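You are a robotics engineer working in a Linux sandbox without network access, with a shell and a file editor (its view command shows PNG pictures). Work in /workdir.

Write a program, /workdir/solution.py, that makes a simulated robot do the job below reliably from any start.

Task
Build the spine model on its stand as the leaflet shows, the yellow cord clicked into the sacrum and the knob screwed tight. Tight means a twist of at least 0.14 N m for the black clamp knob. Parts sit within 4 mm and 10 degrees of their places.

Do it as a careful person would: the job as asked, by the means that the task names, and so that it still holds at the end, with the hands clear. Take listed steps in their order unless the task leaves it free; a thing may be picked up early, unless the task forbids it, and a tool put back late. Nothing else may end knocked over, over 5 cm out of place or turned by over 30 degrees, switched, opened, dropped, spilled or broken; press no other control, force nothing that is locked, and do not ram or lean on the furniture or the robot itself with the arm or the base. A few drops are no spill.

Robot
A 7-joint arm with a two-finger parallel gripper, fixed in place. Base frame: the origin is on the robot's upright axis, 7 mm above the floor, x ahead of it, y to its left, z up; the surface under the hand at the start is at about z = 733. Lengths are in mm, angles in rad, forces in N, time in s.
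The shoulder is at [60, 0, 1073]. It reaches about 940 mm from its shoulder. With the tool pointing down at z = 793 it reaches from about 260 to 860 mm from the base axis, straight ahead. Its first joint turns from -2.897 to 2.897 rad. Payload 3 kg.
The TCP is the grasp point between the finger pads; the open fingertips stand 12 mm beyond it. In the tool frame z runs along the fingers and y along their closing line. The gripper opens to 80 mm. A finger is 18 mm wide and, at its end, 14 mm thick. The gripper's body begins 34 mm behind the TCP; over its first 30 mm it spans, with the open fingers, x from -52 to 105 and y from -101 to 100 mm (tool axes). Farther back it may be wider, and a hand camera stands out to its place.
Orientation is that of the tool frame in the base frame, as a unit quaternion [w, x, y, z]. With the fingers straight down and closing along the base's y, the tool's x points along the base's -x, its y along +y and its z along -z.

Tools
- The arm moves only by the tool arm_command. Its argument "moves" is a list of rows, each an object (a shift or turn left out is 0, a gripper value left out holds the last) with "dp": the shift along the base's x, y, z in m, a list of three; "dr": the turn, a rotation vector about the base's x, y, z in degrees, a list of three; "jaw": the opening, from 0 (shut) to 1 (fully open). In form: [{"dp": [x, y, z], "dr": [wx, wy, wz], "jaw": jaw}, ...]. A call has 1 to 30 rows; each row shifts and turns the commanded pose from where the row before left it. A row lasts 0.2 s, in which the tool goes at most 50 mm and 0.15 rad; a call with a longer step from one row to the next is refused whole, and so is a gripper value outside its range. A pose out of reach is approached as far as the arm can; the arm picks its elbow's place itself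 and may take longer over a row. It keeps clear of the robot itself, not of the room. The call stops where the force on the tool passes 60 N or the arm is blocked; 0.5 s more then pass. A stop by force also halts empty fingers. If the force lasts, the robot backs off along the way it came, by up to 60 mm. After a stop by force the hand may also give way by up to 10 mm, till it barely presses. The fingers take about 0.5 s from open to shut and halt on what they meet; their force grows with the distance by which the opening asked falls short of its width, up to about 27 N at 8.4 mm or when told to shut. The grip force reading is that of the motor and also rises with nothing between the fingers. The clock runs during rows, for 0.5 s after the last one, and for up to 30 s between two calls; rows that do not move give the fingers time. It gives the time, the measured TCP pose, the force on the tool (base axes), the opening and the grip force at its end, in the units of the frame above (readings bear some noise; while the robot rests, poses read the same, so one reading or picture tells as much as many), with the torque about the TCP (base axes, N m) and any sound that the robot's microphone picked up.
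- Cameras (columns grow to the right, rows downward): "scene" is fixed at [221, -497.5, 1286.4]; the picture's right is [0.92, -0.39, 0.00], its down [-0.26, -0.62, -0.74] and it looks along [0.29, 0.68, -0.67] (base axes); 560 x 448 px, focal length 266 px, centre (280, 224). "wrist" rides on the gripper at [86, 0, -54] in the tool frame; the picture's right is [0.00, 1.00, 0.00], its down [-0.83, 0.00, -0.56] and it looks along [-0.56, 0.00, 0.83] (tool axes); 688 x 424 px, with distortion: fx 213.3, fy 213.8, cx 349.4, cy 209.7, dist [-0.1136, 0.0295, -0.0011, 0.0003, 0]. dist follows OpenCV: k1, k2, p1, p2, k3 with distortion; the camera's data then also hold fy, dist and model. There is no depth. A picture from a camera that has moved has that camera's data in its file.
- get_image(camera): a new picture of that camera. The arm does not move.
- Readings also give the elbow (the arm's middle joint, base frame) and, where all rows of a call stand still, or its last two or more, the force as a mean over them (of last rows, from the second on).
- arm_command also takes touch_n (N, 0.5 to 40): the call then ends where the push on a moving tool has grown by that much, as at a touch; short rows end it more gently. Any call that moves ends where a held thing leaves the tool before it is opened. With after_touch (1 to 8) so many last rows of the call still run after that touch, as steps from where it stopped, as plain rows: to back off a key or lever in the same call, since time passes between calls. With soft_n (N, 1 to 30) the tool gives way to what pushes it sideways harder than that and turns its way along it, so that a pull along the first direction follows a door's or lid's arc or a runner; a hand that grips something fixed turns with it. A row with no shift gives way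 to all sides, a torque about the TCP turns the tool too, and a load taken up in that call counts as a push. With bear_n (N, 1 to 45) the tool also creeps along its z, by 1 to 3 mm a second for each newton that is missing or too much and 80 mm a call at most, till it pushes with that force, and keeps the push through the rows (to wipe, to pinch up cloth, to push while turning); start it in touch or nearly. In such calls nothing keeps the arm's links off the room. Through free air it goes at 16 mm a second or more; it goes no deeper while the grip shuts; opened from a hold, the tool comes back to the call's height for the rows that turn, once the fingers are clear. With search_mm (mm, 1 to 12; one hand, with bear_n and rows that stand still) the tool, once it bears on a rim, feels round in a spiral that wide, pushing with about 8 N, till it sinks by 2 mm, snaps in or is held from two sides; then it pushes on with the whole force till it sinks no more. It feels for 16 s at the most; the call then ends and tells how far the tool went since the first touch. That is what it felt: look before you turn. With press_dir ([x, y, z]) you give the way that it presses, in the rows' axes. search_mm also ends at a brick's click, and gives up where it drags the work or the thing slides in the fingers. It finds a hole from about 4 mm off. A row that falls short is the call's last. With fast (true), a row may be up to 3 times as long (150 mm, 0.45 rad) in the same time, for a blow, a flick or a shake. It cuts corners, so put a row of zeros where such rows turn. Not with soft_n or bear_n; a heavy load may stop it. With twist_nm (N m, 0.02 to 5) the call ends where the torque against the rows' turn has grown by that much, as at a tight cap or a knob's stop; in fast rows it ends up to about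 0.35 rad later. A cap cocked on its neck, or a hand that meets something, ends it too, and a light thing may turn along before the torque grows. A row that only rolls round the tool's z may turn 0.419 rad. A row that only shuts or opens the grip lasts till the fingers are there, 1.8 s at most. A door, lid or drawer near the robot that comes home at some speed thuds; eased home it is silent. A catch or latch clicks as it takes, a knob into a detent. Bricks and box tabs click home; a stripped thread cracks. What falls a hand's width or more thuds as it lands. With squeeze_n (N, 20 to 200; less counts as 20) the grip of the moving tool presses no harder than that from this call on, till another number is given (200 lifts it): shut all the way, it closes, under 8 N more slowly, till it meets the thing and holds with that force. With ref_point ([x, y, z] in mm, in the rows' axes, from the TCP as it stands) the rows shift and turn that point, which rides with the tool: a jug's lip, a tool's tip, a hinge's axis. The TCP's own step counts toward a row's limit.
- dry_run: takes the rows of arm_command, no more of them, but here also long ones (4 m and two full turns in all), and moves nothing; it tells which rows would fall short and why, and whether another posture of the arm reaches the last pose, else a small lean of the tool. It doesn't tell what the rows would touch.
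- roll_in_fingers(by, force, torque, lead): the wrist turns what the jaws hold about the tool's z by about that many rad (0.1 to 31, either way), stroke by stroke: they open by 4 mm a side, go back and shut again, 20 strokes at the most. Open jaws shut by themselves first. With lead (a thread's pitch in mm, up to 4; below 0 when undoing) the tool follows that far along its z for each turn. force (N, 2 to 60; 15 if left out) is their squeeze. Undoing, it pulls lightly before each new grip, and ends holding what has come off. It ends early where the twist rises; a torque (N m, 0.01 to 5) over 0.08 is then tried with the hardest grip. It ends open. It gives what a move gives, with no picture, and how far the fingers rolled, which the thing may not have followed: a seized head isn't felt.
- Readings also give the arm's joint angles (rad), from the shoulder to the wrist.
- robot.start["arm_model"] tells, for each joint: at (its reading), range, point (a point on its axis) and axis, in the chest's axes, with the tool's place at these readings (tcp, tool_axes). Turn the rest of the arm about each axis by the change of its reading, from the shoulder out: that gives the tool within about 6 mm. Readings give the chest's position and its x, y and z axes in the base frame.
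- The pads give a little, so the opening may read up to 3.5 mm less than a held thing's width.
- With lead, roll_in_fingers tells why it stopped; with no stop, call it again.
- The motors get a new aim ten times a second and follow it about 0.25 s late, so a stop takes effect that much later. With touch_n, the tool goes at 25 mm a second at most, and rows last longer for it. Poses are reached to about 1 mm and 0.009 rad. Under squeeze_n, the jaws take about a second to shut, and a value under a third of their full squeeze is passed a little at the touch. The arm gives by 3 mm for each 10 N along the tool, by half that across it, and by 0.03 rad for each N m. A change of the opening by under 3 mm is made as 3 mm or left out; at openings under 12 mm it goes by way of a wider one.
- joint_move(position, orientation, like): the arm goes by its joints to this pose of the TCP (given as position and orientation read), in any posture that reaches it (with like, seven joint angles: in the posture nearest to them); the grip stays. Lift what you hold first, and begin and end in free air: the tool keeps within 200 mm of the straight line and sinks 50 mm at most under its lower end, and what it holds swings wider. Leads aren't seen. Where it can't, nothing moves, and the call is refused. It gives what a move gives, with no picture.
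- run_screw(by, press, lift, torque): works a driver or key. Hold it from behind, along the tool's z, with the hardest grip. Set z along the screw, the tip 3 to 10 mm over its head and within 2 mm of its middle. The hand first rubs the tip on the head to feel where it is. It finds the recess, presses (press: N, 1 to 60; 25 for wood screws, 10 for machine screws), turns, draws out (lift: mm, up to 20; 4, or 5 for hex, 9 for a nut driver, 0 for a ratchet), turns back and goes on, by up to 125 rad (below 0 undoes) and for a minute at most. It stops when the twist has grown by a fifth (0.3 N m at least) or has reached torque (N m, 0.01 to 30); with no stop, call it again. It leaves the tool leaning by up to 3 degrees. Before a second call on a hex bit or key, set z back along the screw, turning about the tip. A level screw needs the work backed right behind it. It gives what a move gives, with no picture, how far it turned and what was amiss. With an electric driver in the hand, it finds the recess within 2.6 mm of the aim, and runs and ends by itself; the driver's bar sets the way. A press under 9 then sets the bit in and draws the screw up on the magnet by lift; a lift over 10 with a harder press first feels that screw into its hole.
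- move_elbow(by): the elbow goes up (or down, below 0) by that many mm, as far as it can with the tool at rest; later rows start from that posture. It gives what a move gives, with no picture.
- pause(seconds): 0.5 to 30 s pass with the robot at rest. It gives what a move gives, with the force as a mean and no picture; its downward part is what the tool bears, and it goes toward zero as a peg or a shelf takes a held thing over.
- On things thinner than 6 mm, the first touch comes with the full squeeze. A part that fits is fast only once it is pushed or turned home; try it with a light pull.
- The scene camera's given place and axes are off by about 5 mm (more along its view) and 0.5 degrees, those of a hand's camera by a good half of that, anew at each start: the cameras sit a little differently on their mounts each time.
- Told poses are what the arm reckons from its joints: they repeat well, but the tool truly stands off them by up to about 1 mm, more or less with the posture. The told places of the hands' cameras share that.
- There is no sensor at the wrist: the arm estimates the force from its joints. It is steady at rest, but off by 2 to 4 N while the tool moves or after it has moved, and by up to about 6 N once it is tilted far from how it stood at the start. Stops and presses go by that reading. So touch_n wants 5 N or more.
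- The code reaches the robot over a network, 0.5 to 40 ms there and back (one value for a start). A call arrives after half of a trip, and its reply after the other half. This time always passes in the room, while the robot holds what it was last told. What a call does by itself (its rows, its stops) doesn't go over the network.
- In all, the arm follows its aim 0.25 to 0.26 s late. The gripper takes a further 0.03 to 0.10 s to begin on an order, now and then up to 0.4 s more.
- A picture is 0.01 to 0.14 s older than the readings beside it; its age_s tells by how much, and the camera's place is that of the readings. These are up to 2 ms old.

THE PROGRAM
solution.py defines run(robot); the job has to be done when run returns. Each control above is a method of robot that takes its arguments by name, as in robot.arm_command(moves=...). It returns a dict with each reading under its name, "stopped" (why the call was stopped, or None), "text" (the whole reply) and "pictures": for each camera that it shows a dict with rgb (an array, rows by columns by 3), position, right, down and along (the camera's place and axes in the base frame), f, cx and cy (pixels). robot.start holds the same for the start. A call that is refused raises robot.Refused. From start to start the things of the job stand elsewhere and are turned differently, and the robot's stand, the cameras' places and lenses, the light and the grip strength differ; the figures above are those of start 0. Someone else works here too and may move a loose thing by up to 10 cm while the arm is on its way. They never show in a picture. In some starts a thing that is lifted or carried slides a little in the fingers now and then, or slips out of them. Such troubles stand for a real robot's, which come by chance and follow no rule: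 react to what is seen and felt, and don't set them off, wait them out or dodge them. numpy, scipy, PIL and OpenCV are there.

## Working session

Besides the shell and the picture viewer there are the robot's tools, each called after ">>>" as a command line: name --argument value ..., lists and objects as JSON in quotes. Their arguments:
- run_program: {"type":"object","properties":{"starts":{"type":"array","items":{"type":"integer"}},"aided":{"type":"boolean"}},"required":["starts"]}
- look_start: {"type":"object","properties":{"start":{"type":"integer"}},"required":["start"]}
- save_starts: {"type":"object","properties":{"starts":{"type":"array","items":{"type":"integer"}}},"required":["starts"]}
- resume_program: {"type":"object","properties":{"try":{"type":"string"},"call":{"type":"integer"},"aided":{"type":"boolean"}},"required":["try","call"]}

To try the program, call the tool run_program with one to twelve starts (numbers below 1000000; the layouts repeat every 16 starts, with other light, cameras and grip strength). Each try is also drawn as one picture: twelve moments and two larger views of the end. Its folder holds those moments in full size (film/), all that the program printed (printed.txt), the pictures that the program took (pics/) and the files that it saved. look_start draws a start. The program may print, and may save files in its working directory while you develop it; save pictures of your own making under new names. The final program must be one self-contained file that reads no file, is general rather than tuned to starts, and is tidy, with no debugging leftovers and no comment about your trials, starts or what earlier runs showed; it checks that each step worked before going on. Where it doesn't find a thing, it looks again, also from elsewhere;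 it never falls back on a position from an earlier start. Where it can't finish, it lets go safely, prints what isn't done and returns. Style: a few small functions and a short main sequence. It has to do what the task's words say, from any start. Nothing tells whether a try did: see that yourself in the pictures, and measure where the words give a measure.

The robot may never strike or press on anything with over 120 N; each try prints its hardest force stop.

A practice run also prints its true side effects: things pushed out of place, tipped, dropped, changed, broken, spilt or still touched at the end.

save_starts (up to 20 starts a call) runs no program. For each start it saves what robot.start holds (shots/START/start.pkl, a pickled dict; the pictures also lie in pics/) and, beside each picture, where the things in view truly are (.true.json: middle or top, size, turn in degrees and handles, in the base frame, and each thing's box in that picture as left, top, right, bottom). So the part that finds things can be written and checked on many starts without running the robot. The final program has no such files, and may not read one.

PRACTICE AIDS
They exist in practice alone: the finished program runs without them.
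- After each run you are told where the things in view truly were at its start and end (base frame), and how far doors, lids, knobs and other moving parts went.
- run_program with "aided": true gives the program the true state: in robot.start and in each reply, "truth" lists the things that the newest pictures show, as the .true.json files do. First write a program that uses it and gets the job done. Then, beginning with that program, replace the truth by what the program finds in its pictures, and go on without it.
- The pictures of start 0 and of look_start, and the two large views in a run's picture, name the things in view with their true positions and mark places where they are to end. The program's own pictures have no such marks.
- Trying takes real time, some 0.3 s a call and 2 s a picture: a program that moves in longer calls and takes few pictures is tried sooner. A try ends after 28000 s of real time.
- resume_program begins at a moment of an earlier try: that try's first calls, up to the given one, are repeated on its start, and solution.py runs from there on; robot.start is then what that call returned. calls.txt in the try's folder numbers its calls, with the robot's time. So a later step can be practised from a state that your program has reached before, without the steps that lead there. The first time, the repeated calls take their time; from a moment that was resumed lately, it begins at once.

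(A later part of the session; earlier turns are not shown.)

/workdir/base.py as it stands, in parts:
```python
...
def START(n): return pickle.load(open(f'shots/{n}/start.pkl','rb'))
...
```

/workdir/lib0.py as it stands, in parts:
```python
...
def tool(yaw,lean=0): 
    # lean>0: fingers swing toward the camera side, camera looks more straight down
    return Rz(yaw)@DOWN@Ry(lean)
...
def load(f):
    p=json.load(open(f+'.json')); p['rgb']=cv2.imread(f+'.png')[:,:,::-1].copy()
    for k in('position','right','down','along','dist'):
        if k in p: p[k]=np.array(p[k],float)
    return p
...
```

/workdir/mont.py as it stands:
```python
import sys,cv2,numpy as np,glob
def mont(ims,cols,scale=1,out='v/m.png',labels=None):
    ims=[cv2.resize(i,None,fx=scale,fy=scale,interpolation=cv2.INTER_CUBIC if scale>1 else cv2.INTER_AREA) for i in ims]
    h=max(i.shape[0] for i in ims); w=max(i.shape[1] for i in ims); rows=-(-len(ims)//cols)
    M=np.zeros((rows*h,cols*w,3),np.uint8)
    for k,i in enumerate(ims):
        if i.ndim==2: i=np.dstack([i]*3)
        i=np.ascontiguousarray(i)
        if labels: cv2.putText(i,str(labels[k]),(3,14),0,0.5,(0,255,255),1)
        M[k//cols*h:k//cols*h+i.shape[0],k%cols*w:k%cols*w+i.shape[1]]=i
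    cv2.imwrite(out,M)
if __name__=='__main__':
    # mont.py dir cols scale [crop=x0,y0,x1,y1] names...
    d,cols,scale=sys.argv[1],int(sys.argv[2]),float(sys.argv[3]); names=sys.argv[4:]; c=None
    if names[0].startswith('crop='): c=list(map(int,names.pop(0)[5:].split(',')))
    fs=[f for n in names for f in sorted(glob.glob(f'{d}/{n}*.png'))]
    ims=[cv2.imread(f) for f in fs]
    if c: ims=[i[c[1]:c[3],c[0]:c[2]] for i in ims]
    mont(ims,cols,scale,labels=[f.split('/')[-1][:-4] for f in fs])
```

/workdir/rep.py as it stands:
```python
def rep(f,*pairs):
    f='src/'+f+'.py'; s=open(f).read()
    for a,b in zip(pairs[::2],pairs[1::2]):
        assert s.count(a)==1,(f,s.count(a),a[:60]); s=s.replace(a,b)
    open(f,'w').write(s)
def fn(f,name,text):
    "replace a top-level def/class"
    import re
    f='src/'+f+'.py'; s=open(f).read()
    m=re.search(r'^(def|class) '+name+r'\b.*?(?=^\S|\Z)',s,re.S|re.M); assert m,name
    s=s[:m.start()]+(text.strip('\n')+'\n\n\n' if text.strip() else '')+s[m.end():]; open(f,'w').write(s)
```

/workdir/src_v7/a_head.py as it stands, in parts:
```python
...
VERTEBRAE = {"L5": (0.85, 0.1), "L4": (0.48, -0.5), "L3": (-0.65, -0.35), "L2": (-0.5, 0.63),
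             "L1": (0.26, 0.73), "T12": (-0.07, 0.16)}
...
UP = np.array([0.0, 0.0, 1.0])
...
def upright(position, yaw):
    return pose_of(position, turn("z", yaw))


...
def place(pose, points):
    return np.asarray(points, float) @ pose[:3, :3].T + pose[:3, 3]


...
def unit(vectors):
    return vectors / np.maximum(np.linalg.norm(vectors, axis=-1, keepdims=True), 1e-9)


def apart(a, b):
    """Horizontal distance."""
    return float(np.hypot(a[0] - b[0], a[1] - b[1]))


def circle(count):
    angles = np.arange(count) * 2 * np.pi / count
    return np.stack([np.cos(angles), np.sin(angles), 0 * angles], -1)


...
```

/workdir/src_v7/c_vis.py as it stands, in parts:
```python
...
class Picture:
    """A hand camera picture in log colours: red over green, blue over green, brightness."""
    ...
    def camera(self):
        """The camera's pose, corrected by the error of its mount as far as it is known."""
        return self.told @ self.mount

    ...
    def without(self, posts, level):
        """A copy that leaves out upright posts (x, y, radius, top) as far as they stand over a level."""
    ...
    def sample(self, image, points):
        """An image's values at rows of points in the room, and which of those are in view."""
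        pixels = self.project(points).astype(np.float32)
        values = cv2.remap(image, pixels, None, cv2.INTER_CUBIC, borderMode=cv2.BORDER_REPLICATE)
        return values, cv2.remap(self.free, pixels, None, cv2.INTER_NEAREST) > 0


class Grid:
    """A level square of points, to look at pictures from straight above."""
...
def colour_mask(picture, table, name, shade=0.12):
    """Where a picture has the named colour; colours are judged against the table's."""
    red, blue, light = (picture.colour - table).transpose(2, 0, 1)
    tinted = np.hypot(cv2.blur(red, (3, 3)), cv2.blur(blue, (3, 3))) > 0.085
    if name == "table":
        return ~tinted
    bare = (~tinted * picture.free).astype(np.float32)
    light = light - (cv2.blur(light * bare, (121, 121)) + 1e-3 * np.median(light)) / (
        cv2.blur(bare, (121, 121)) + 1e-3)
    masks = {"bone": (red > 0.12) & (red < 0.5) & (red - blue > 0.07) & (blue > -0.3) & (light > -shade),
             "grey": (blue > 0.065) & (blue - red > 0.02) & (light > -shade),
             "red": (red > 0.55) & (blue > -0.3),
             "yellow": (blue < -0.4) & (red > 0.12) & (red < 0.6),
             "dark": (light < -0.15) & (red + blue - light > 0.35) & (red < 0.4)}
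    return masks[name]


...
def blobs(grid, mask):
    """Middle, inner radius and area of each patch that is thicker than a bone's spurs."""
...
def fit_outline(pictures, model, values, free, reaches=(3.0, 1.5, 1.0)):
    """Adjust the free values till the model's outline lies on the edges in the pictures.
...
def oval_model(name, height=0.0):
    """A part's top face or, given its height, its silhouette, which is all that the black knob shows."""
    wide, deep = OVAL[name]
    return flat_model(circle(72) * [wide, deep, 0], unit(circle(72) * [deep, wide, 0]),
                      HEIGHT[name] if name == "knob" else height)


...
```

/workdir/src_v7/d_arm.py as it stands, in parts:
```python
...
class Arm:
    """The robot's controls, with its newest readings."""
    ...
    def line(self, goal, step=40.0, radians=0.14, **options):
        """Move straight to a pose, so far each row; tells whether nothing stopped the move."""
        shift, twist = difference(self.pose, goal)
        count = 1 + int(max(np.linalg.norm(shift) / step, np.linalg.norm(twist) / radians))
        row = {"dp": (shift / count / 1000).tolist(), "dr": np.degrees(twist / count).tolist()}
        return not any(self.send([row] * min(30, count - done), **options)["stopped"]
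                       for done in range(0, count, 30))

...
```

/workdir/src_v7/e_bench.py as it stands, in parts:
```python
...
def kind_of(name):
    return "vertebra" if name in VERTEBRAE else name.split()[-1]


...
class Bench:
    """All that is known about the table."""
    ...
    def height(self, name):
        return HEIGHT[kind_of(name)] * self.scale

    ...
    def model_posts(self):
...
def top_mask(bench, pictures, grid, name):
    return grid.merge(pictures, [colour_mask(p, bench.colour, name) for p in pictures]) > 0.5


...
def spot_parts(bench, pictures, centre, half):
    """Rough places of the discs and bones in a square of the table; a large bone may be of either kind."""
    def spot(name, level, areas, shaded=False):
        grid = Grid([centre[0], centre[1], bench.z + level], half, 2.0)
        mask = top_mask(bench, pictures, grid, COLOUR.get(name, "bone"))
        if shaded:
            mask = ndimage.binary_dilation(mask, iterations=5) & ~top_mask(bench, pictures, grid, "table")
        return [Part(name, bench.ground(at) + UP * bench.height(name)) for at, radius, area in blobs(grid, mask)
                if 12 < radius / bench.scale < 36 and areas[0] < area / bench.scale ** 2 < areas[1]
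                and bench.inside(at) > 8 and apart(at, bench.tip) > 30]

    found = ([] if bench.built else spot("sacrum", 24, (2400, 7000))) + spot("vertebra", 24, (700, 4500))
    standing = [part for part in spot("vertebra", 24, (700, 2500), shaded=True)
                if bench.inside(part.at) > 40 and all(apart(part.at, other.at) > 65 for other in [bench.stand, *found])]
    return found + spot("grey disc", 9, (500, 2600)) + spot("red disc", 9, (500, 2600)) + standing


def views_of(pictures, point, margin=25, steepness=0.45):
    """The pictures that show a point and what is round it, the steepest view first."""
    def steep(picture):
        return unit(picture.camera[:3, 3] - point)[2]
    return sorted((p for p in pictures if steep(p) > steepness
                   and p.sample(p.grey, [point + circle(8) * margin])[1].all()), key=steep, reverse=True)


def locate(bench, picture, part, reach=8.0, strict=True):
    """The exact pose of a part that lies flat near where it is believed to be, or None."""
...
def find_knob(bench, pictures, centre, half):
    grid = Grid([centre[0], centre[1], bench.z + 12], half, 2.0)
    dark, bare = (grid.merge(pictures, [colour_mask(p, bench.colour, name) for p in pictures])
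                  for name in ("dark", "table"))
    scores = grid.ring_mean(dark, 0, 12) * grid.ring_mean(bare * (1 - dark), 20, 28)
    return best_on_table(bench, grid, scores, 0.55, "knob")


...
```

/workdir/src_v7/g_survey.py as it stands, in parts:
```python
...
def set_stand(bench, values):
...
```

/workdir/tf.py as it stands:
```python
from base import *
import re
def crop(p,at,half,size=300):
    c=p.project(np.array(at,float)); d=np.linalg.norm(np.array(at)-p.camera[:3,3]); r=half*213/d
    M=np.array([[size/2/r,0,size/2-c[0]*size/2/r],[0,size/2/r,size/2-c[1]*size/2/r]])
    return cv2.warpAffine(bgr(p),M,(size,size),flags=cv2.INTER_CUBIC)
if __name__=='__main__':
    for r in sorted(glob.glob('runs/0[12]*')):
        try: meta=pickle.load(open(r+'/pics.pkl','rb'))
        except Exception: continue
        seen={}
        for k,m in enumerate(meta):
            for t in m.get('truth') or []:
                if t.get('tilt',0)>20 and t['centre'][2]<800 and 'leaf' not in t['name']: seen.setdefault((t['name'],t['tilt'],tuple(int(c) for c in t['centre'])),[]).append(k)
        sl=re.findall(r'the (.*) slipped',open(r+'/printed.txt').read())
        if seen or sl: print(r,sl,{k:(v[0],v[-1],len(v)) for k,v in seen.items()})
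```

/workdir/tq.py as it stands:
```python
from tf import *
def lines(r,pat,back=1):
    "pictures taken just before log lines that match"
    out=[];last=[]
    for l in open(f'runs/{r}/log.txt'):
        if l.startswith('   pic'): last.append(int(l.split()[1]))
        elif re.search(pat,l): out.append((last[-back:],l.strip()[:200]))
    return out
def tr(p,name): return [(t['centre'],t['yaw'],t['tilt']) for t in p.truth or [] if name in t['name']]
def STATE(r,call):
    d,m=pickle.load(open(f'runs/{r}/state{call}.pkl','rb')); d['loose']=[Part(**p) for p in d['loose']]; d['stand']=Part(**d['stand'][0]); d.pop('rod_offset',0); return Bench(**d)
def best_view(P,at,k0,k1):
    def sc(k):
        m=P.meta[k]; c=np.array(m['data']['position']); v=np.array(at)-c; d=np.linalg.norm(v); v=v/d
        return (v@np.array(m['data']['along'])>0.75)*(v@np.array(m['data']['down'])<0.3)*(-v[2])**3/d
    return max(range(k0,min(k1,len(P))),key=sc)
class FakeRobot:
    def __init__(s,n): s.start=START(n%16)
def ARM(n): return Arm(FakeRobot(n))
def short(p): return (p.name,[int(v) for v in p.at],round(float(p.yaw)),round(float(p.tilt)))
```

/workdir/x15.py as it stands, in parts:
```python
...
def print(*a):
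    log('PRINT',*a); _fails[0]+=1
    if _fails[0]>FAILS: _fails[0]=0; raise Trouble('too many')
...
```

```bash
cd /workdir && ls shots | tr '\n' ' '; ls shots/3000 shots/3000/pics; head -c 900 shots/3000/pics/*wrist*.true.json
```

```text
0 1 10 1001 11 12 13 14 15 16 17 19 2 2005 21 3 3000 3001 3002 3003 3004 3005 3006 3007 3008 3009 3010 3011 3012 3013 3014 3015 3016 3017 3018 3019 32 33 35 37 4 48 5 50 52 54 55 56 58 59 6 60 62 64 66 68 7 70 71 72 74 75 76 78 8 9 shots/3000:
pics
start.pkl

shots/3000/pics:
000_scene.json
000_scene.png
000_scene.true.json
000_wrist.json
000_wrist.png
000_wrist.true.json
{"time_s": 0.0, "things": [{"name": "model stand", "centre": [620.0, -63.0, 887.0], "size": [147.0, 137.0, 288.0], "yaw": 82.0, "tilt": 0, "foot_top_z": [743.0, 1030.0], "box": [-71, 203, 205, 414]}, {"name": "model sacrum", "centre": [408.0, 289.0, 767.0], "size": [100.0, 56.0, 49.0], "yaw": -146.0, "tilt": 0, "foot_top_z": [743.0, 792.0], "box": [262, 109, 314, 167]}, {"name": "grey spinal disc", "centre": [561.0, -205.0, 748.0], "size": [47.0, 32.0, 10.0], "yaw": 49.0, "tilt": 0, "foot_top_z": [743.0, 752.0], "box": [78, 202, 105, 218]}, {"name": "red tipped vertebra", "centre": [618.0, 500.0, 758.0], "size": [82.0, 78.0, 30.0], "yaw": -64.0, "tilt": 0, "foot_top_z": [743.0, 773.0], "box": [386, 216, 421, 246]}, {"name": "red spinal disc", "centre": [617.0, -294.0, 748.0], "size": [47.0, 32.0, 10.0], "yaw": 154.0, "tilt": 0, "foot_top_z": [743.0, 752.0], "box": [61, 222, 84, 237]}, {"
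```

>>> save_starts --starts '[3020,3021,3022,3023,3024,3025,3026,3027,3028,3029,3030,3031,3032,3033,3034,3035,3036,3037,3038,3039]'

```text
shots/3020: start.pkl, pics/000_scene.true.json, pics/000_wrist.true.json
shots/3021: start.pkl, pics/000_scene.true.json, pics/000_wrist.true.json
shots/3022: start.pkl, pics/000_scene.true.json, pics/000_wrist.true.json
shots/3023: start.pkl, pics/000_scene.true.json, pics/000_wrist.true.json
shots/3024: start.pkl, pics/000_scene.true.json, pics/000_wrist.true.json
shots/3025: start.pkl, pics/000_scene.true.json, pics/000_wrist.true.json
shots/3026: start.pkl, pics/000_scene.true.json, pics/000_wrist.true.json
shots/3027: start.pkl, pics/000_scene.true.json, pics/000_wrist.true.json
shots/3028: start.pkl, pics/000_scene.true.json, pics/000_wrist.true.json
shots/3029: start.pkl, pics/000_scene.true.json, pics/000_wrist.true.json
shots/3030: start.pkl, pics/000_scene.true.json, pics/000_wrist.true.json
shots/3031: start.pkl, pics/000_scene.true.json, pics/000_wrist.true.json
shots/3032: start.pkl, pics/000_scene.true.json, pics/000_wrist.true.json
shots/3033: start.pkl, pics/000_scene.true.json, pics/000_wrist.true.json
shots/3034: start.pkl, pics/000_scene.true.json, pics/000_wrist.true.json
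shots/3035: start.pkl, pics/000_scene.true.json, pics/000_wrist.true.json
shots/3036: start.pkl, pics/000_scene.true.json, pics/000_wrist.true.json
shots/3037: start.pkl, pics/000_scene.true.json, pics/000_wrist.true.json
shots/3038: start.pkl, pics/000_scene.true.json, pics/000_wrist.true.json
shots/3039: start.pkl, pics/000_scene.true.json, pics/000_wrist.true.json
```

>>> save_starts --starts '[3040,3041,3042,3043,3044,3045,3046,3047,3048,3049,3050,3051,3052,3053,3054,3055,3056,3057,3058,3059]'

```text
shots/3040: start.pkl, pics/000_scene.true.json, pics/000_wrist.true.json
shots/3041: start.pkl, pics/000_scene.true.json, pics/000_wrist.true.json
shots/3042: start.pkl, pics/000_scene.true.json, pics/000_wrist.true.json
shots/3043: start.pkl, pics/000_scene.true.json, pics/000_wrist.true.json
shots/3044: start.pkl, pics/000_scene.true.json, pics/000_wrist.true.json
shots/3045: start.pkl, pics/000_scene.true.json, pics/000_wrist.true.json
shots/3046: start.pkl, pics/000_scene.true.json, pics/000_wrist.true.json
shots/3047: start.pkl, pics/000_scene.true.json, pics/000_wrist.true.json
shots/3048: start.pkl, pics/000_scene.true.json, pics/000_wrist.true.json
shots/3049: start.pkl, pics/000_scene.true.json, pics/000_wrist.true.json
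shots/3050: start.pkl, pics/000_scene.true.json, pics/000_wrist.true.json
shots/3051: start.pkl, pics/000_scene.true.json, pics/000_wrist.true.json
shots/3052: start.pkl, pics/000_scene.true.json, pics/000_wrist.true.json
shots/3053: start.pkl, pics/000_scene.true.json, pics/000_wrist.true.json
shots/3054: start.pkl, pics/000_scene.true.json, pics/000_wrist.true.json
shots/3055: start.pkl, pics/000_scene.true.json, pics/000_wrist.true.json
shots/3056: start.pkl, pics/000_scene.true.json, pics/000_wrist.true.json
shots/3057: start.pkl, pics/000_scene.true.json, pics/000_wrist.true.json
shots/3058: start.pkl, pics/000_scene.true.json, pics/000_wrist.true.json
shots/3059: start.pkl, pics/000_scene.true.json, pics/000_wrist.true.json
```

>>> save_starts --starts '[3060,3061,3062,3063,3064,3065,3066,3067,3068,3069,3070,3071,3072,3073,3074,3075,3076,3077,3078,3079]'

```text
shots/3060: start.pkl, pics/000_scene.true.json, pics/000_wrist.true.json
shots/3061: start.pkl, pics/000_scene.true.json, pics/000_wrist.true.json
shots/3062: start.pkl, pics/000_scene.true.json, pics/000_wrist.true.json
shots/3063: start.pkl, pics/000_scene.true.json, pics/000_wrist.true.json
shots/3064: start.pkl, pics/000_scene.true.json, pics/000_wrist.true.json
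shots/3065: start.pkl, pics/000_scene.true.json, pics/000_wrist.true.json
shots/3066: start.pkl, pics/000_scene.true.json, pics/000_wrist.true.json
shots/3067: start.pkl, pics/000_scene.true.json, pics/000_wrist.true.json
shots/3068: start.pkl, pics/000_scene.true.json, pics/000_wrist.true.json
shots/3069: start.pkl, pics/000_scene.true.json, pics/000_wrist.true.json
shots/3070: start.pkl, pics/000_scene.true.json, pics/000_wrist.true.json
shots/3071: start.pkl, pics/000_scene.true.json, pics/000_wrist.true.json
shots/3072: start.pkl, pics/000_scene.true.json, pics/000_wrist.true.json
shots/3073: start.pkl, pics/000_scene.true.json, pics/000_wrist.true.json
shots/3074: start.pkl, pics/000_scene.true.json, pics/000_wrist.true.json
shots/3075: start.pkl, pics/000_scene.true.json, pics/000_wrist.true.json
shots/3076: start.pkl, pics/000_scene.true.json, pics/000_wrist.true.json
shots/3077: start.pkl, pics/000_scene.true.json, pics/000_wrist.true.json
shots/3078: start.pkl, pics/000_scene.true.json, pics/000_wrist.true.json
shots/3079: start.pkl, pics/000_scene.true.json, pics/000_wrist.true.json
```

>>> save_starts --starts '[3080,3081,3082,3083,3084,3085,3086,3087,3088,3089,3090,3091,3092,3093,3094,3095,3096,3097,3098,3099]'

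```text
shots/3080: start.pkl, pics/000_scene.true.json, pics/000_wrist.true.json
shots/3081: start.pkl, pics/000_scene.true.json, pics/000_wrist.true.json
shots/3082: start.pkl, pics/000_scene.true.json, pics/000_wrist.true.json
shots/3083: start.pkl, pics/000_scene.true.json, pics/000_wrist.true.json
shots/3084: start.pkl, pics/000_scene.true.json, pics/000_wrist.true.json
shots/3085: start.pkl, pics/000_scene.true.json, pics/000_wrist.true.json
shots/3086: start.pkl, pics/000_scene.true.json, pics/000_wrist.true.json
shots/3087: start.pkl, pics/000_scene.true.json, pics/000_wrist.true.json
shots/3088: start.pkl, pics/000_scene.true.json, pics/000_wrist.true.json
shots/3089: start.pkl, pics/000_scene.true.json, pics/000_wrist.true.json
shots/3090: start.pkl, pics/000_scene.true.json, pics/000_wrist.true.json
shots/3091: start.pkl, pics/000_scene.true.json, pics/000_wrist.true.json
shots/3092: start.pkl, pics/000_scene.true.json, pics/000_wrist.true.json
shots/3093: start.pkl, pics/000_scene.true.json, pics/000_wrist.true.json
shots/3094: start.pkl, pics/000_scene.true.json, pics/000_wrist.true.json
shots/3095: start.pkl, pics/000_scene.true.json, pics/000_wrist.true.json
shots/3096: start.pkl, pics/000_scene.true.json, pics/000_wrist.true.json
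shots/3097: start.pkl, pics/000_scene.true.json, pics/000_wrist.true.json
shots/3098: start.pkl, pics/000_scene.true.json, pics/000_wrist.true.json
shots/3099: start.pkl, pics/000_scene.true.json, pics/000_wrist.true.json
```

>>> save_starts --starts '[3100,3101,3102,3103,3104,3105,3106,3107,3108,3109,3110,3111,3112,3113,3114,3115,3116,3117,3118,3119]'

```text
shots/3100: start.pkl, pics/000_scene.true.json, pics/000_wrist.true.json
shots/3101: start.pkl, pics/000_scene.true.json, pics/000_wrist.true.json
shots/3102: start.pkl, pics/000_scene.true.json, pics/000_wrist.true.json
shots/3103: start.pkl, pics/000_scene.true.json, pics/000_wrist.true.json
shots/3104: start.pkl, pics/000_scene.true.json, pics/000_wrist.true.json
shots/3105: start.pkl, pics/000_scene.true.json, pics/000_wrist.true.json
shots/3106: start.pkl, pics/000_scene.true.json, pics/000_wrist.true.json
shots/3107: start.pkl, pics/000_scene.true.json, pics/000_wrist.true.json
shots/3108: start.pkl, pics/000_scene.true.json, pics/000_wrist.true.json
shots/3109: start.pkl, pics/000_scene.true.json, pics/000_wrist.true.json
shots/3110: start.pkl, pics/000_scene.true.json, pics/000_wrist.true.json
shots/3111: start.pkl, pics/000_scene.true.json, pics/000_wrist.true.json
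shots/3112: start.pkl, pics/000_scene.true.json, pics/000_wrist.true.json
shots/3113: start.pkl, pics/000_scene.true.json, pics/000_wrist.true.json
shots/3114: start.pkl, pics/000_scene.true.json, pics/000_wrist.true.json
shots/3115: start.pkl, pics/000_scene.true.json, pics/000_wrist.true.json
shots/3116: start.pkl, pics/000_scene.true.json, pics/000_wrist.true.json
shots/3117: start.pkl, pics/000_scene.true.json, pics/000_wrist.true.json
shots/3118: start.pkl, pics/000_scene.true.json, pics/000_wrist.true.json
shots/3119: start.pkl, pics/000_scene.true.json, pics/000_wrist.true.json
```

>>> save_starts --starts '[3120,3121,3122,3123,3124,3125,3126,3127,3128,3129,3130,3131,3132,3133,3134,3135,3136,3137,3138,3139]'

```text
shots/3120: start.pkl, pics/000_scene.true.json, pics/000_wrist.true.json
shots/3121: start.pkl, pics/000_scene.true.json, pics/000_wrist.true.json
shots/3122: start.pkl, pics/000_scene.true.json, pics/000_wrist.true.json
shots/3123: start.pkl, pics/000_scene.true.json, pics/000_wrist.true.json
shots/3124: start.pkl, pics/000_scene.true.json, pics/000_wrist.true.json
shots/3125: start.pkl, pics/000_scene.true.json, pics/000_wrist.true.json
shots/3126: start.pkl, pics/000_scene.true.json, pics/000_wrist.true.json
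shots/3127: start.pkl, pics/000_scene.true.json, pics/000_wrist.true.json
shots/3128: start.pkl, pics/000_scene.true.json, pics/000_wrist.true.json
shots/3129: start.pkl, pics/000_scene.true.json, pics/000_wrist.true.json
shots/3130: start.pkl, pics/000_scene.true.json, pics/000_wrist.true.json
shots/3131: start.pkl, pics/000_scene.true.json, pics/000_wrist.true.json
shots/3132: start.pkl, pics/000_scene.true.json, pics/000_wrist.true.json
shots/3133: start.pkl, pics/000_scene.true.json, pics/000_wrist.true.json
shots/3134: start.pkl, pics/000_scene.true.json, pics/000_wrist.true.json
shots/3135: start.pkl, pics/000_scene.true.json, pics/000_wrist.true.json
shots/3136: start.pkl, pics/000_scene.true.json, pics/000_wrist.true.json
shots/3137: start.pkl, pics/000_scene.true.json, pics/000_wrist.true.json
shots/3138: start.pkl, pics/000_scene.true.json, pics/000_wrist.true.json
shots/3139: start.pkl, pics/000_scene.true.json, pics/000_wrist.true.json
```

```bash
cd /workdir && cat > ta2.py <<'E'
from tf import *
import os
def startpic(n):
    s=START(n); a=Arm(type('R',(),{'start':s})); p=Picture(s['pictures']['wrist'],a.pose,80,np.eye(4))
    p.truth=json.load(open(f'shots/{n}/pics/000_wrist.true.json'))['things']; return p
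def table_colour(p):
    z=min(t['foot_top_z'][0] for t in p.truth if 'disc' in t['name'] or 'vert' in t['name']); C=np.array([t['centre'] for t in p.truth if 'leaf' not in t['name']])
    pts=np.vstack([c*[1,1,0]+circle(24)*r+UP*z for c in C for r in (55,65)]); v,s=p.sample(p.colour,[pts]); return np.median(v[0][s[0]],0)
if __name__=='__main__':
  R={}
  for n in sorted(map(int,os.listdir('shots'))):
    p=startpic(n); tc=table_colour(p); R.setdefault('table',[]).append((n,*tc))
    red, blue, light = (p.colour - tc).transpose(2, 0, 1)
    tinted = np.hypot(cv2.blur(red, (3, 3)), cv2.blur(blue, (3, 3))) > 0.085
    bare = (~tinted * p.free).astype(np.float32)
    light = light - (cv2.blur(light * bare, (121, 121)) + 1e-3 * np.median(light)) / (cv2.blur(bare, (121, 121)) + 1e-3)
    img=np.dstack([red,blue,light]).astype(np.float32)
    tall=[(*t['centre'][:2],7,t['foot_top_z'][1]) for t in p.truth if 'cord' in t['name']]+[(*t['centre'][:2],14,t['foot_top_z'][1]) for t in p.truth if 'stand' in t['name']]
    q=p.without(tall,740)
    for t in p.truth:
        nm=t['name']; top=np.array([*t['centre'][:2],t['foot_top_z'][1]])
        if 'stand' in nm or 'leaf' in nm: continue
        if 'cord' in nm:
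            pts=Grid(top-UP*80,9,1).points.reshape(1,-1,3); v,s=p.sample(img,pts)
            if s.all(): v=v[0]; R.setdefault('cord',[]).append((n,*v[np.argsort(v[:,1])[:100]].mean(0)))
            continue
        if not views_of([q],top,20,0.6): continue
        if 'vert' in nm: top=place(upright(top-UP*4,t['yaw']),(0,-21,0)); nm='bone'
        v,s=p.sample(img,[top+circle(24)*(5 if 'knob' in nm else 10)]); R.setdefault(nm,[]).append((n,*np.median(v[0],0)))
  pickle.dump(R,open('cols.pkl','wb'))
  for k,v in R.items():
    v=np.array(v); print(k,len(v))
    for j,nm in enumerate(('red','blue','light')): print('  ',nm,np.percentile(v[:,j+1],(0,1,5,50,95,99,100)),int(v[v[:,j+1].argmin(),0]),int(v[v[:,j+1].argmax(),0]))
E
python3 ta2.py
```

```text
table 186
   red [-0.38 -0.34 -0.26 -0.18 -0.08 -0.05 -0.01] 3005 3118
   blue [-0.41 -0.33 -0.27 -0.16 -0.05  0.01  0.03] 3073 14
   light [4.27 4.29 4.4  4.6  4.83 4.94 5.05] 54 68
model sacrum 109
   red [0.17 0.18 0.2  0.25 0.3  0.34 0.34] 3063 3037
   blue [-0.12 -0.11 -0.09 -0.01  0.08  0.11  0.11] 2005 3006
   light [0.17 0.19 0.27 0.46 0.66 0.7  0.7 ] 3089 71
red spinal disc 101
   red [0.78 0.78 0.82 0.92 1.11 1.15 1.16] 3118 3107
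   blue [-0.39 -0.32 -0.14  0.03  0.27  0.32  0.4 ] 3034 3107
   light [-0.45 -0.36 -0.29 -0.12  0.07  0.09  0.19] 3015 52
grey spinal disc 503
   red [-0.03 -0.01  0.    0.06  0.1   0.14  0.15] 3123 3056
   blue [0.07 0.09 0.11 0.17 0.26 0.3  0.31] 3094 3129
   light [-0.14  0.05  0.1   0.29  0.48  0.53  0.57] 3057 11
bone 463
   red [0.16 0.18 0.2  0.25 0.31 0.34 0.35] 3068 3056
   blue [-0.14 -0.11 -0.09 -0.01  0.08  0.1   0.13] 3002 3006
   light [0.1  0.16 0.23 0.43 0.58 0.62 0.66] 3061 3034
black clamp knob 81
   red [0.03 0.06 0.1  0.16 0.21 0.23 0.24] 3093 3037
   blue [0.04 0.04 0.05 0.14 0.2  0.22 0.23] 3061 3064
   light [-1.05 -1.04 -0.98 -0.78 -0.48 -0.23 -0.15] 60 3093
cord 69
   red [0.24 0.25 0.26 0.35 0.42 0.45 0.47] 3049 3005
   blue [-1.66 -1.62 -1.39 -0.87 -0.59 -0.5  -0.47] 3129 3119
   light [-0.64 -0.59 -0.51 -0.21 -0.    0.1   0.14] 3129 5
```

```bash
cd /workdir && cat > ta3.py <<'E'
import pickle,numpy as np,cv2
R=pickle.load(open('cols.pkl','rb'))
im=np.full((500,1000,3),255,np.uint8)
col={'model sacrum':(0,150,200),'bone':(0,100,200),'grey spinal disc':(200,80,0),'black clamp knob':(0,0,0)}
for k,c in col.items():
    for n,r,b,l in R[k]:
        cv2.circle(im,(int(100+r*900),int(330-b*900)),2,c,-1)
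        cv2.circle(im,(int(750+(b-r)*600),int(200-l*250)),2,c,-1)
cv2.circle(im,(100,330),int(.085*900),(0,150,0),1)
for d in (0.02,-0.07): cv2.line(im,(100,int(330-d*900)),(400,int(30-d*900)),(0,0,255),1)
cv2.line(im,(0,int(330-.065*900)),(200,int(330-.065*900)),(0,0,255),1); cv2.line(im,(208,200),(208,500),(0,0,255),1)
cv2.line(im,(500,200),(1000,200),(0,0,0),1); cv2.line(im,(750,0),(750,500),(0,0,0),1)
cv2.imwrite('v/m.png',im)
np.set_printoptions(precision=3,suppress=True)
g=np.array(R['grey spinal disc']); print(g[np.argsort(g[:,2])[:8]]); print(g[np.argsort(g[:,2]-g[:,1])[:6]])
g=np.array(R['bone']+R['model sacrum']); print(g[np.argsort(g[:,1]-g[:,2])[:4]])
E
python3 ta3.py
```

```text
[[3094.       0.014    0.075    0.175]
 [3023.       0.011    0.081    0.075]
 [3066.       0.021    0.083    0.092]
 [3119.       0.041    0.087    0.156]
 [3094.       0.011    0.087    0.145]
 [3094.       0.019    0.088    0.171]
 [3025.       0.054    0.091    0.3  ]
 [3103.       0.04     0.094    0.29 ]]
[[3053.       0.098    0.116    0.053]
 [3053.       0.08     0.1      0.037]
 [3048.       0.086    0.121    0.187]
 [3025.       0.054    0.091    0.3  ]
 [  52.       0.066    0.105    0.522]
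 [3025.       0.054    0.096    0.315]]
[[3006.       0.229    0.131    0.412]
 [3006.       0.235    0.11     0.434]
 [3006.       0.238    0.107    0.397]
 [3006.       0.242    0.103    0.419]]
```

View /workdir/v/m.png

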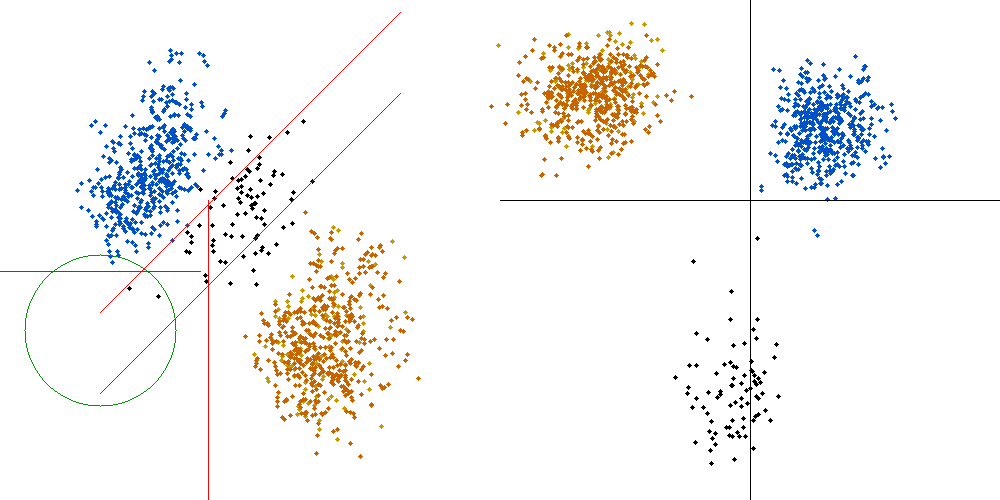

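```bash
cd /workdir && cat > ta4.py <<'E'
from ta2 import *
import base; base.log=lambda *a:None
from multiprocessing import Pool
NM={'red tipped':'L5','orange':'L4','green':'L3','blue':'L2','purple':'L1','black tipped':'T12','grey':'grey disc','red spinal':'red disc','sacrum':'sacrum','knob':'knob'}
def one(n):
    p=startpic(n); tc=table_colour(p); T=[t for t in p.truth]
    z=min(t['foot_top_z'][0] for t in T if 'disc' in t['name'] or 'vert' in t['name'])
    st=[t for t in json.load(open(f'shots/{n}/pics/000_scene.true.json'))['things']+T if 'stand' in t['name']][0]
    sc=st['size'][2]/294
    b=Bench(tc,z,sc,np.array([[0,-900],[1200,-900],[1200,900],[0,900]],np.float32))
    set_stand(b,np.array([*place(upright([*st['centre'][:2],z+16*sc],st['yaw']),(0,-10*sc,0)),st['yaw'],sc]))
    tall=[(*t['centre'][:2],7,t['foot_top_z'][1]) for t in T if 'cord' in t['name']]
    q=p.without(b.model_posts(),z+16).without(tall,z+20)
    c=p.tool[:3,3]; sp=spot_parts(b,[q],c,380)+list(filter(None,[find_knob(b,[q],c,380)])); out=[]
    for t in T:
        nm=[v for k,v in NM.items() if k in t['name']]
        if not nm: continue
        nm=nm[0]; top=np.array([*t['centre'][:2],z+b.height(nm)])
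        if nm in VERTEBRAE: top=place(upright(top,t['yaw']),(0,-21,0))
        if not views_of([q],top,28,0.75) or not q.sample(q.grey,Grid(top,24,2).points)[1].all(): continue
        m=[s for s in sp if apart(s.at,top)<20 and (s.name==nm or s.kind==kind_of(nm)=='vertebra')]
        f=m and locate(b,q,m[0])
        out.append((n,nm,'unspotted' if not m else 'unlocated' if not f else 'ok' if f.name==nm else 'as '+f.name))
    false=[(n,s.name,'false') for s in sp if all(apart(s.at,t['centre'])>35 for t in T if 'stand' not in t['name']) and views_of([q],s.at,28,0.75)]
    return out+false
if __name__=='__main__':
    with Pool(2) as pool: res=sum(pool.map(one,sorted(map(int,os.listdir('shots')))),[])
    print(sorted(Counter((kind_of(b),c) for a,b,c in res).items())); print([r for r in res if r[2] not in('ok','false')][:70]); print([r[:2] for r in res if r[2]=='false'][:30])
E
time python3 ta4.py
```

```text
[(('disc', 'ok'), 294), (('disc', 'unspotted'), 1), (('knob', 'false'), 2), (('knob', 'ok'), 35), (('knob', 'unlocated'), 6), (('sacrum', 'ok'), 45), (('sacrum', 'unspotted'), 11), (('vertebra', 'as T12'), 2), (('vertebra', 'false'), 12), (('vertebra', 'ok'), 198), (('vertebra', 'unlocated'), 1)]
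[(2005, 'sacrum', 'unspotted'), (3007, 'sacrum', 'unspotted'), (3012, 'sacrum', 'unspotted'), (3012, 'knob', 'unlocated'), (3015, 'sacrum', 'unspotted'), (3021, 'sacrum', 'unspotted'), (3041, 'knob', 'unlocated'), (3047, 'sacrum', 'unspotted'), (3053, 'grey disc', 'unspotted'), (3059, 'sacrum', 'unspotted'), (3085, 'sacrum', 'unspotted'), (3095, 'sacrum', 'unspotted'), (3100, 'T12', 'unlocated'), (3101, 'knob', 'unlocated'), (3102, 'L1', 'as T12'), (3111, 'sacrum', 'unspotted'), (3119, 'knob', 'unlocated'), (3124, 'knob', 'unlocated'), (3126, 'sacrum', 'unspotted'), (3130, 'L4', 'as T12'), (3138, 'knob', 'unlocated')]
[(5, 'vertebra'), (6, 'vertebra'), (74, 'vertebra'), (3022, 'vertebra'), (3028, 'vertebra'), (3030, 'vertebra'), (3038, 'vertebra'), (3067, 'knob'), (3074, 'vertebra'), (3076, 'vertebra'), (3104, 'vertebra'), (3124, 'vertebra'), (3124, 'vertebra'), (3133, 'knob')]
real	0m34.604s
user	1m1.143s
sys	0m5.958s
```

```bash
cd /workdir && cat > ta5.py <<'E'
from ta4 import *
import ta4
src=open('ta4.py').read(); body=src[src.index('def one'):src.index('    c=p.tool')].replace('def one','def setup')+'    return p,q,b,T,z\n'; exec(body)
ims=[]
for n in (2005,3007,3012,3015,3021,3047,3059,3085,3095,3111,3126):
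    p,q,b,T,z=setup(n); t=[t for t in T if 'sacrum' in t['name']][0]
    g=Grid([*t['centre'][:2],z+24],100,2.0); m=top_mask(b,[q],g,'bone')
    print(n,round(b.scale,2),[(round(apart(at,t['centre'])),round(r/b.scale),round(a/b.scale**2)) for at,r,a in blobs(g,m) if apart(at,t['centre'])<50])
for n,nm in ((3012,'knob'),(3041,'knob'),(3101,'knob'),(3119,'knob'),(3124,'knob'),(3138,'knob'),(3102,'purple'),(3130,'orange'),(3100,'black tipped'),(3053,'grey')):
    p,q,b,T,z=setup(n); t=max([t for t in T if nm in t['name']],key=lambda t:unit(p.camera[:3,3]-t['centre'])[2]); ims.append(crop(p,t['centre'],60,200))
    if nm=='knob': print(n,fit_outline([q], oval_model("knob"), [*t['centre'][:2],z+18*b.scale, 0, b.scale], [0, 1], (6, 3, 1.5))[1])
mont(ims,5)
E
python3 ta5.py
```

```text
2005 1.05 [(24, 30, 5366)]
3007 0.99 [(25, 24, 4319)]
3012 1.02 [(30, 26, 4957)]
3015 1.09 [(27, 31, 5623)]
3021 0.97 [(28, 28, 4648)]
3047 1.09 [(20, 31, 5555)]
3059 1.01 [(30, 26, 5050)]
3085 0.97 [(30, 24, 4142)]
3095 1.09 [(22, 31, 5440)]
3111 1.09 [(34, 25, 4471)]
3126 1.01 [(24, 30, 5455)]
3012 0.5833333333333334
3041 0.5416666666666666
3101 0.6944444444444444
3119 0.5694444444444444
3124 0.6111111111111112
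3138 0.5416666666666666
```

View /workdir/v/m.png

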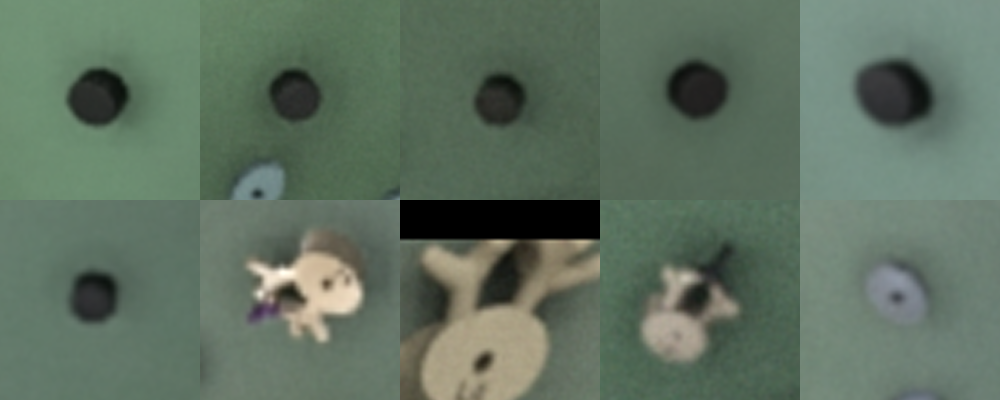

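```bash
cd /workdir && python3 - <<'E'
from rep import *
rep('c_vis','"grey": (blue > 0.065) & (blue - red > 0.02) & (light > -shade),','"grey": (blue > 0.06) & (blue - red > -0.01) & (light > -shade),',
 '"red": (red > 0.55) & (blue > -0.3),','"red": (red > 0.55) & (red + blue / 3 > 0.5),',
 '"yellow": (blue < -0.4) &','"yellow": (blue < -0.35) &', '(red - blue > 0.07)','(red - blue > 0.05)')
rep('e_bench','spot("sacrum", 24, (2400, 7000))','spot("sacrum", 38, (2200, 7000))')
E
python3 ta4.py; time python3 tz8.py | tail -30
```

```text
[(('disc', 'false'), 3), (('disc', 'ok'), 295), (('knob', 'false'), 2), (('knob', 'ok'), 35), (('knob', 'unlocated'), 6), (('sacrum', 'false'), 3), (('sacrum', 'ok'), 55), (('sacrum', 'unspotted'), 1), (('vertebra', 'as T12'), 2), (('vertebra', 'false'), 13), (('vertebra', 'ok'), 198), (('vertebra', 'unlocated'), 1)]
[(3012, 'knob', 'unlocated'), (3041, 'knob', 'unlocated'), (3100, 'T12', 'unlocated'), (3101, 'knob', 'unlocated'), (3102, 'L1', 'as T12'), (3111, 'sacrum', 'unspotted'), (3119, 'knob', 'unlocated'), (3124, 'knob', 'unlocated'), (3130, 'L4', 'as T12'), (3138, 'knob', 'unlocated')]
[(5, 'vertebra'), (17, 'vertebra'), (21, 'sacrum'), (74, 'vertebra'), (3002, 'grey disc'), (3002, 'grey disc'), (3010, 'vertebra'), (3022, 'vertebra'), (3028, 'vertebra'), (3030, 'vertebra'), (3038, 'vertebra'), (3047, 'sacrum'), (3067, 'knob'), (3074, 'vertebra'), (3076, 'vertebra'), (3095, 'sacrum'), (3114, 'grey disc'), (3124, 'vertebra'), (3124, 'vertebra'), (3127, 'vertebra'), (3133, 'knob')]
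029_start92 37 7 -72 [ 1.93 -5.21  1.01] 75 (44433, 25324, np.float64(217.55923536321984)) 1.1
026_start10 552 7 -90 None [] (14707, 14546, np.float64(189.0654882853413)) 0.5
026_start5 49 7 -98 [-0.02 -1.82 -0.72] 98 (46261, 33605, np.float64(234.52013414136132)) 1.2
028_start0 66 7 -90 [ 0.29 -0.6   3.61] 90 (20467, 19864, np.float64(225.83602012317797)) 0.7
028_start5 50 7 -90 [9.77 0.89 1.38] 90 (21464, 21458, np.float64(215.73085014768145)) 0.8
028_start13 77 7 -90 [ 0.43 -2.33  1.99] 90 (20124, 20087, np.float64(217.58986459691573)) 0.7
real	0m26.363s
user	0m25.101s
sys	0m1.726s
```

```bash
cd /workdir && cat > ta6.py <<'E'
from ta4 import *
src=open('ta4.py').read(); body=src[src.index('def one'):src.index('    c=p.tool')].replace('def one','def setup')+'    return p,q,b,T,z\n'; exec(body)
ims=[]
for n,nm in ((3002,'grey disc'),(3114,'grey disc'),(21,'sacrum'),(3047,'sacrum'),(3095,'sacrum'),(3111,'sacrum'),(3067,'knob'),(3133,'knob')):
    p,q,b,T,z=setup(n)
    for s in spot_parts(b,[q],p.tool[:3,3],380)+list(filter(None,[find_knob(b,[q],p.tool[:3,3],380)])):
        if s.name==nm and views_of([q],s.at,28,0.75) and all(apart(s.at,t['centre'])>20 for t in T if nm[:4] in t['name']):
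            ims.append(crop(p,s.at,90,200)); print(n,nm,locate(b,q,s))
mont(ims,5)
E
python3 ta6.py
```

```text
3002 grey disc None
3002 grey disc None
3114 grey disc None
21 sacrum None
3047 sacrum None
3095 sacrum None
3111 sacrum Part(name='sacrum', at=array([508.23,   8.56, 802.25]), yaw=np.float64(-269.5903124969048), tilt=0.0)
3067 knob None
3133 knob None
```

View /workdir/v/m.png

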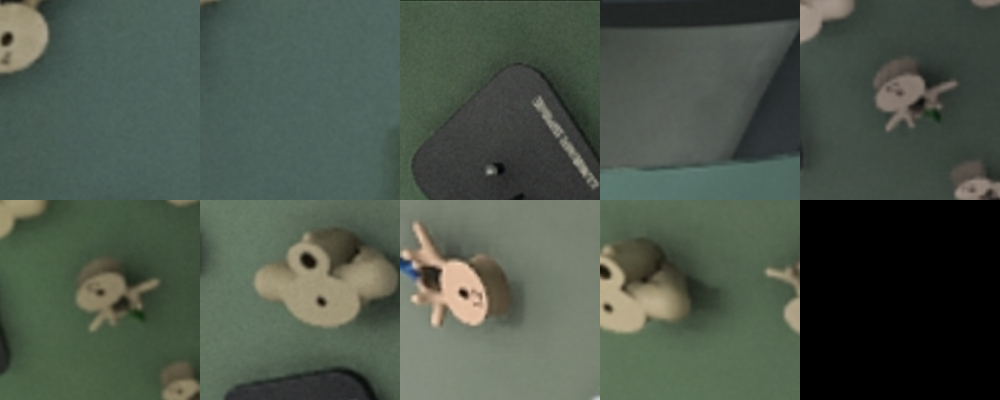

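```bash
cd /workdir && cat > ta7.py <<'E'
from ta2 import *
res=[]
for n in sorted(map(int,os.listdir('shots'))):
    p=startpic(n); tc=table_colour(p); z=min(t['foot_top_z'][0] for t in p.truth if 'disc' in t['name'] or 'vert' in t['name'])
    C=np.array([t['centre'] for t in p.truth if 'leaf' not in t['name']]); hull=cv2.convexHull(C[:,:2].astype(np.float32))
    G=Grid([600,0,z],600,8).points.reshape(-1,3); G=G[[cv2.pointPolygonTest(hull,(float(x),float(y)),False)>0 for x,y,_ in G]]
    G=G[np.linalg.norm(G[:,None,:2]-C[:,:2],axis=-1).min(1)>60]
    v,s=p.sample(cv2.blur(p.colour,(3,3))-tc.astype(np.float32),[G]); v=v[0][s[0]]; d=np.hypot(v[:,0],v[:,1])
    res.append((round(float(np.median(d)),3),round(float(np.percentile(d,75)),3),n))
res.sort(); print(res[len(res)//2],res[-8:])
ims=[]
for *_,n in res[-3:]+[(3002,)]:
    p=startpic(n); tc=table_colour(p); im=bgr(p); m=np.dstack([colour_mask(p,tc,k) for k in ('grey','table','bone')]).astype(np.uint8)*255; ims+=[cv2.resize(x,None,fx=.55,fy=.55,interpolation=cv2.INTER_AREA) for x in (im,m)]
mont(ims,4)
E
python3 ta7.py
```

```text
(0.013, 0.02, 3043) [(0.018, 0.028, 3100), (0.02, 0.032, 3114), (0.021, 0.03, 66), (0.021, 0.03, 3102), (0.021, 0.203, 9), (0.022, 0.031, 3095), (0.023, 0.033, 3053), (0.032, 0.045, 3002)]
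```

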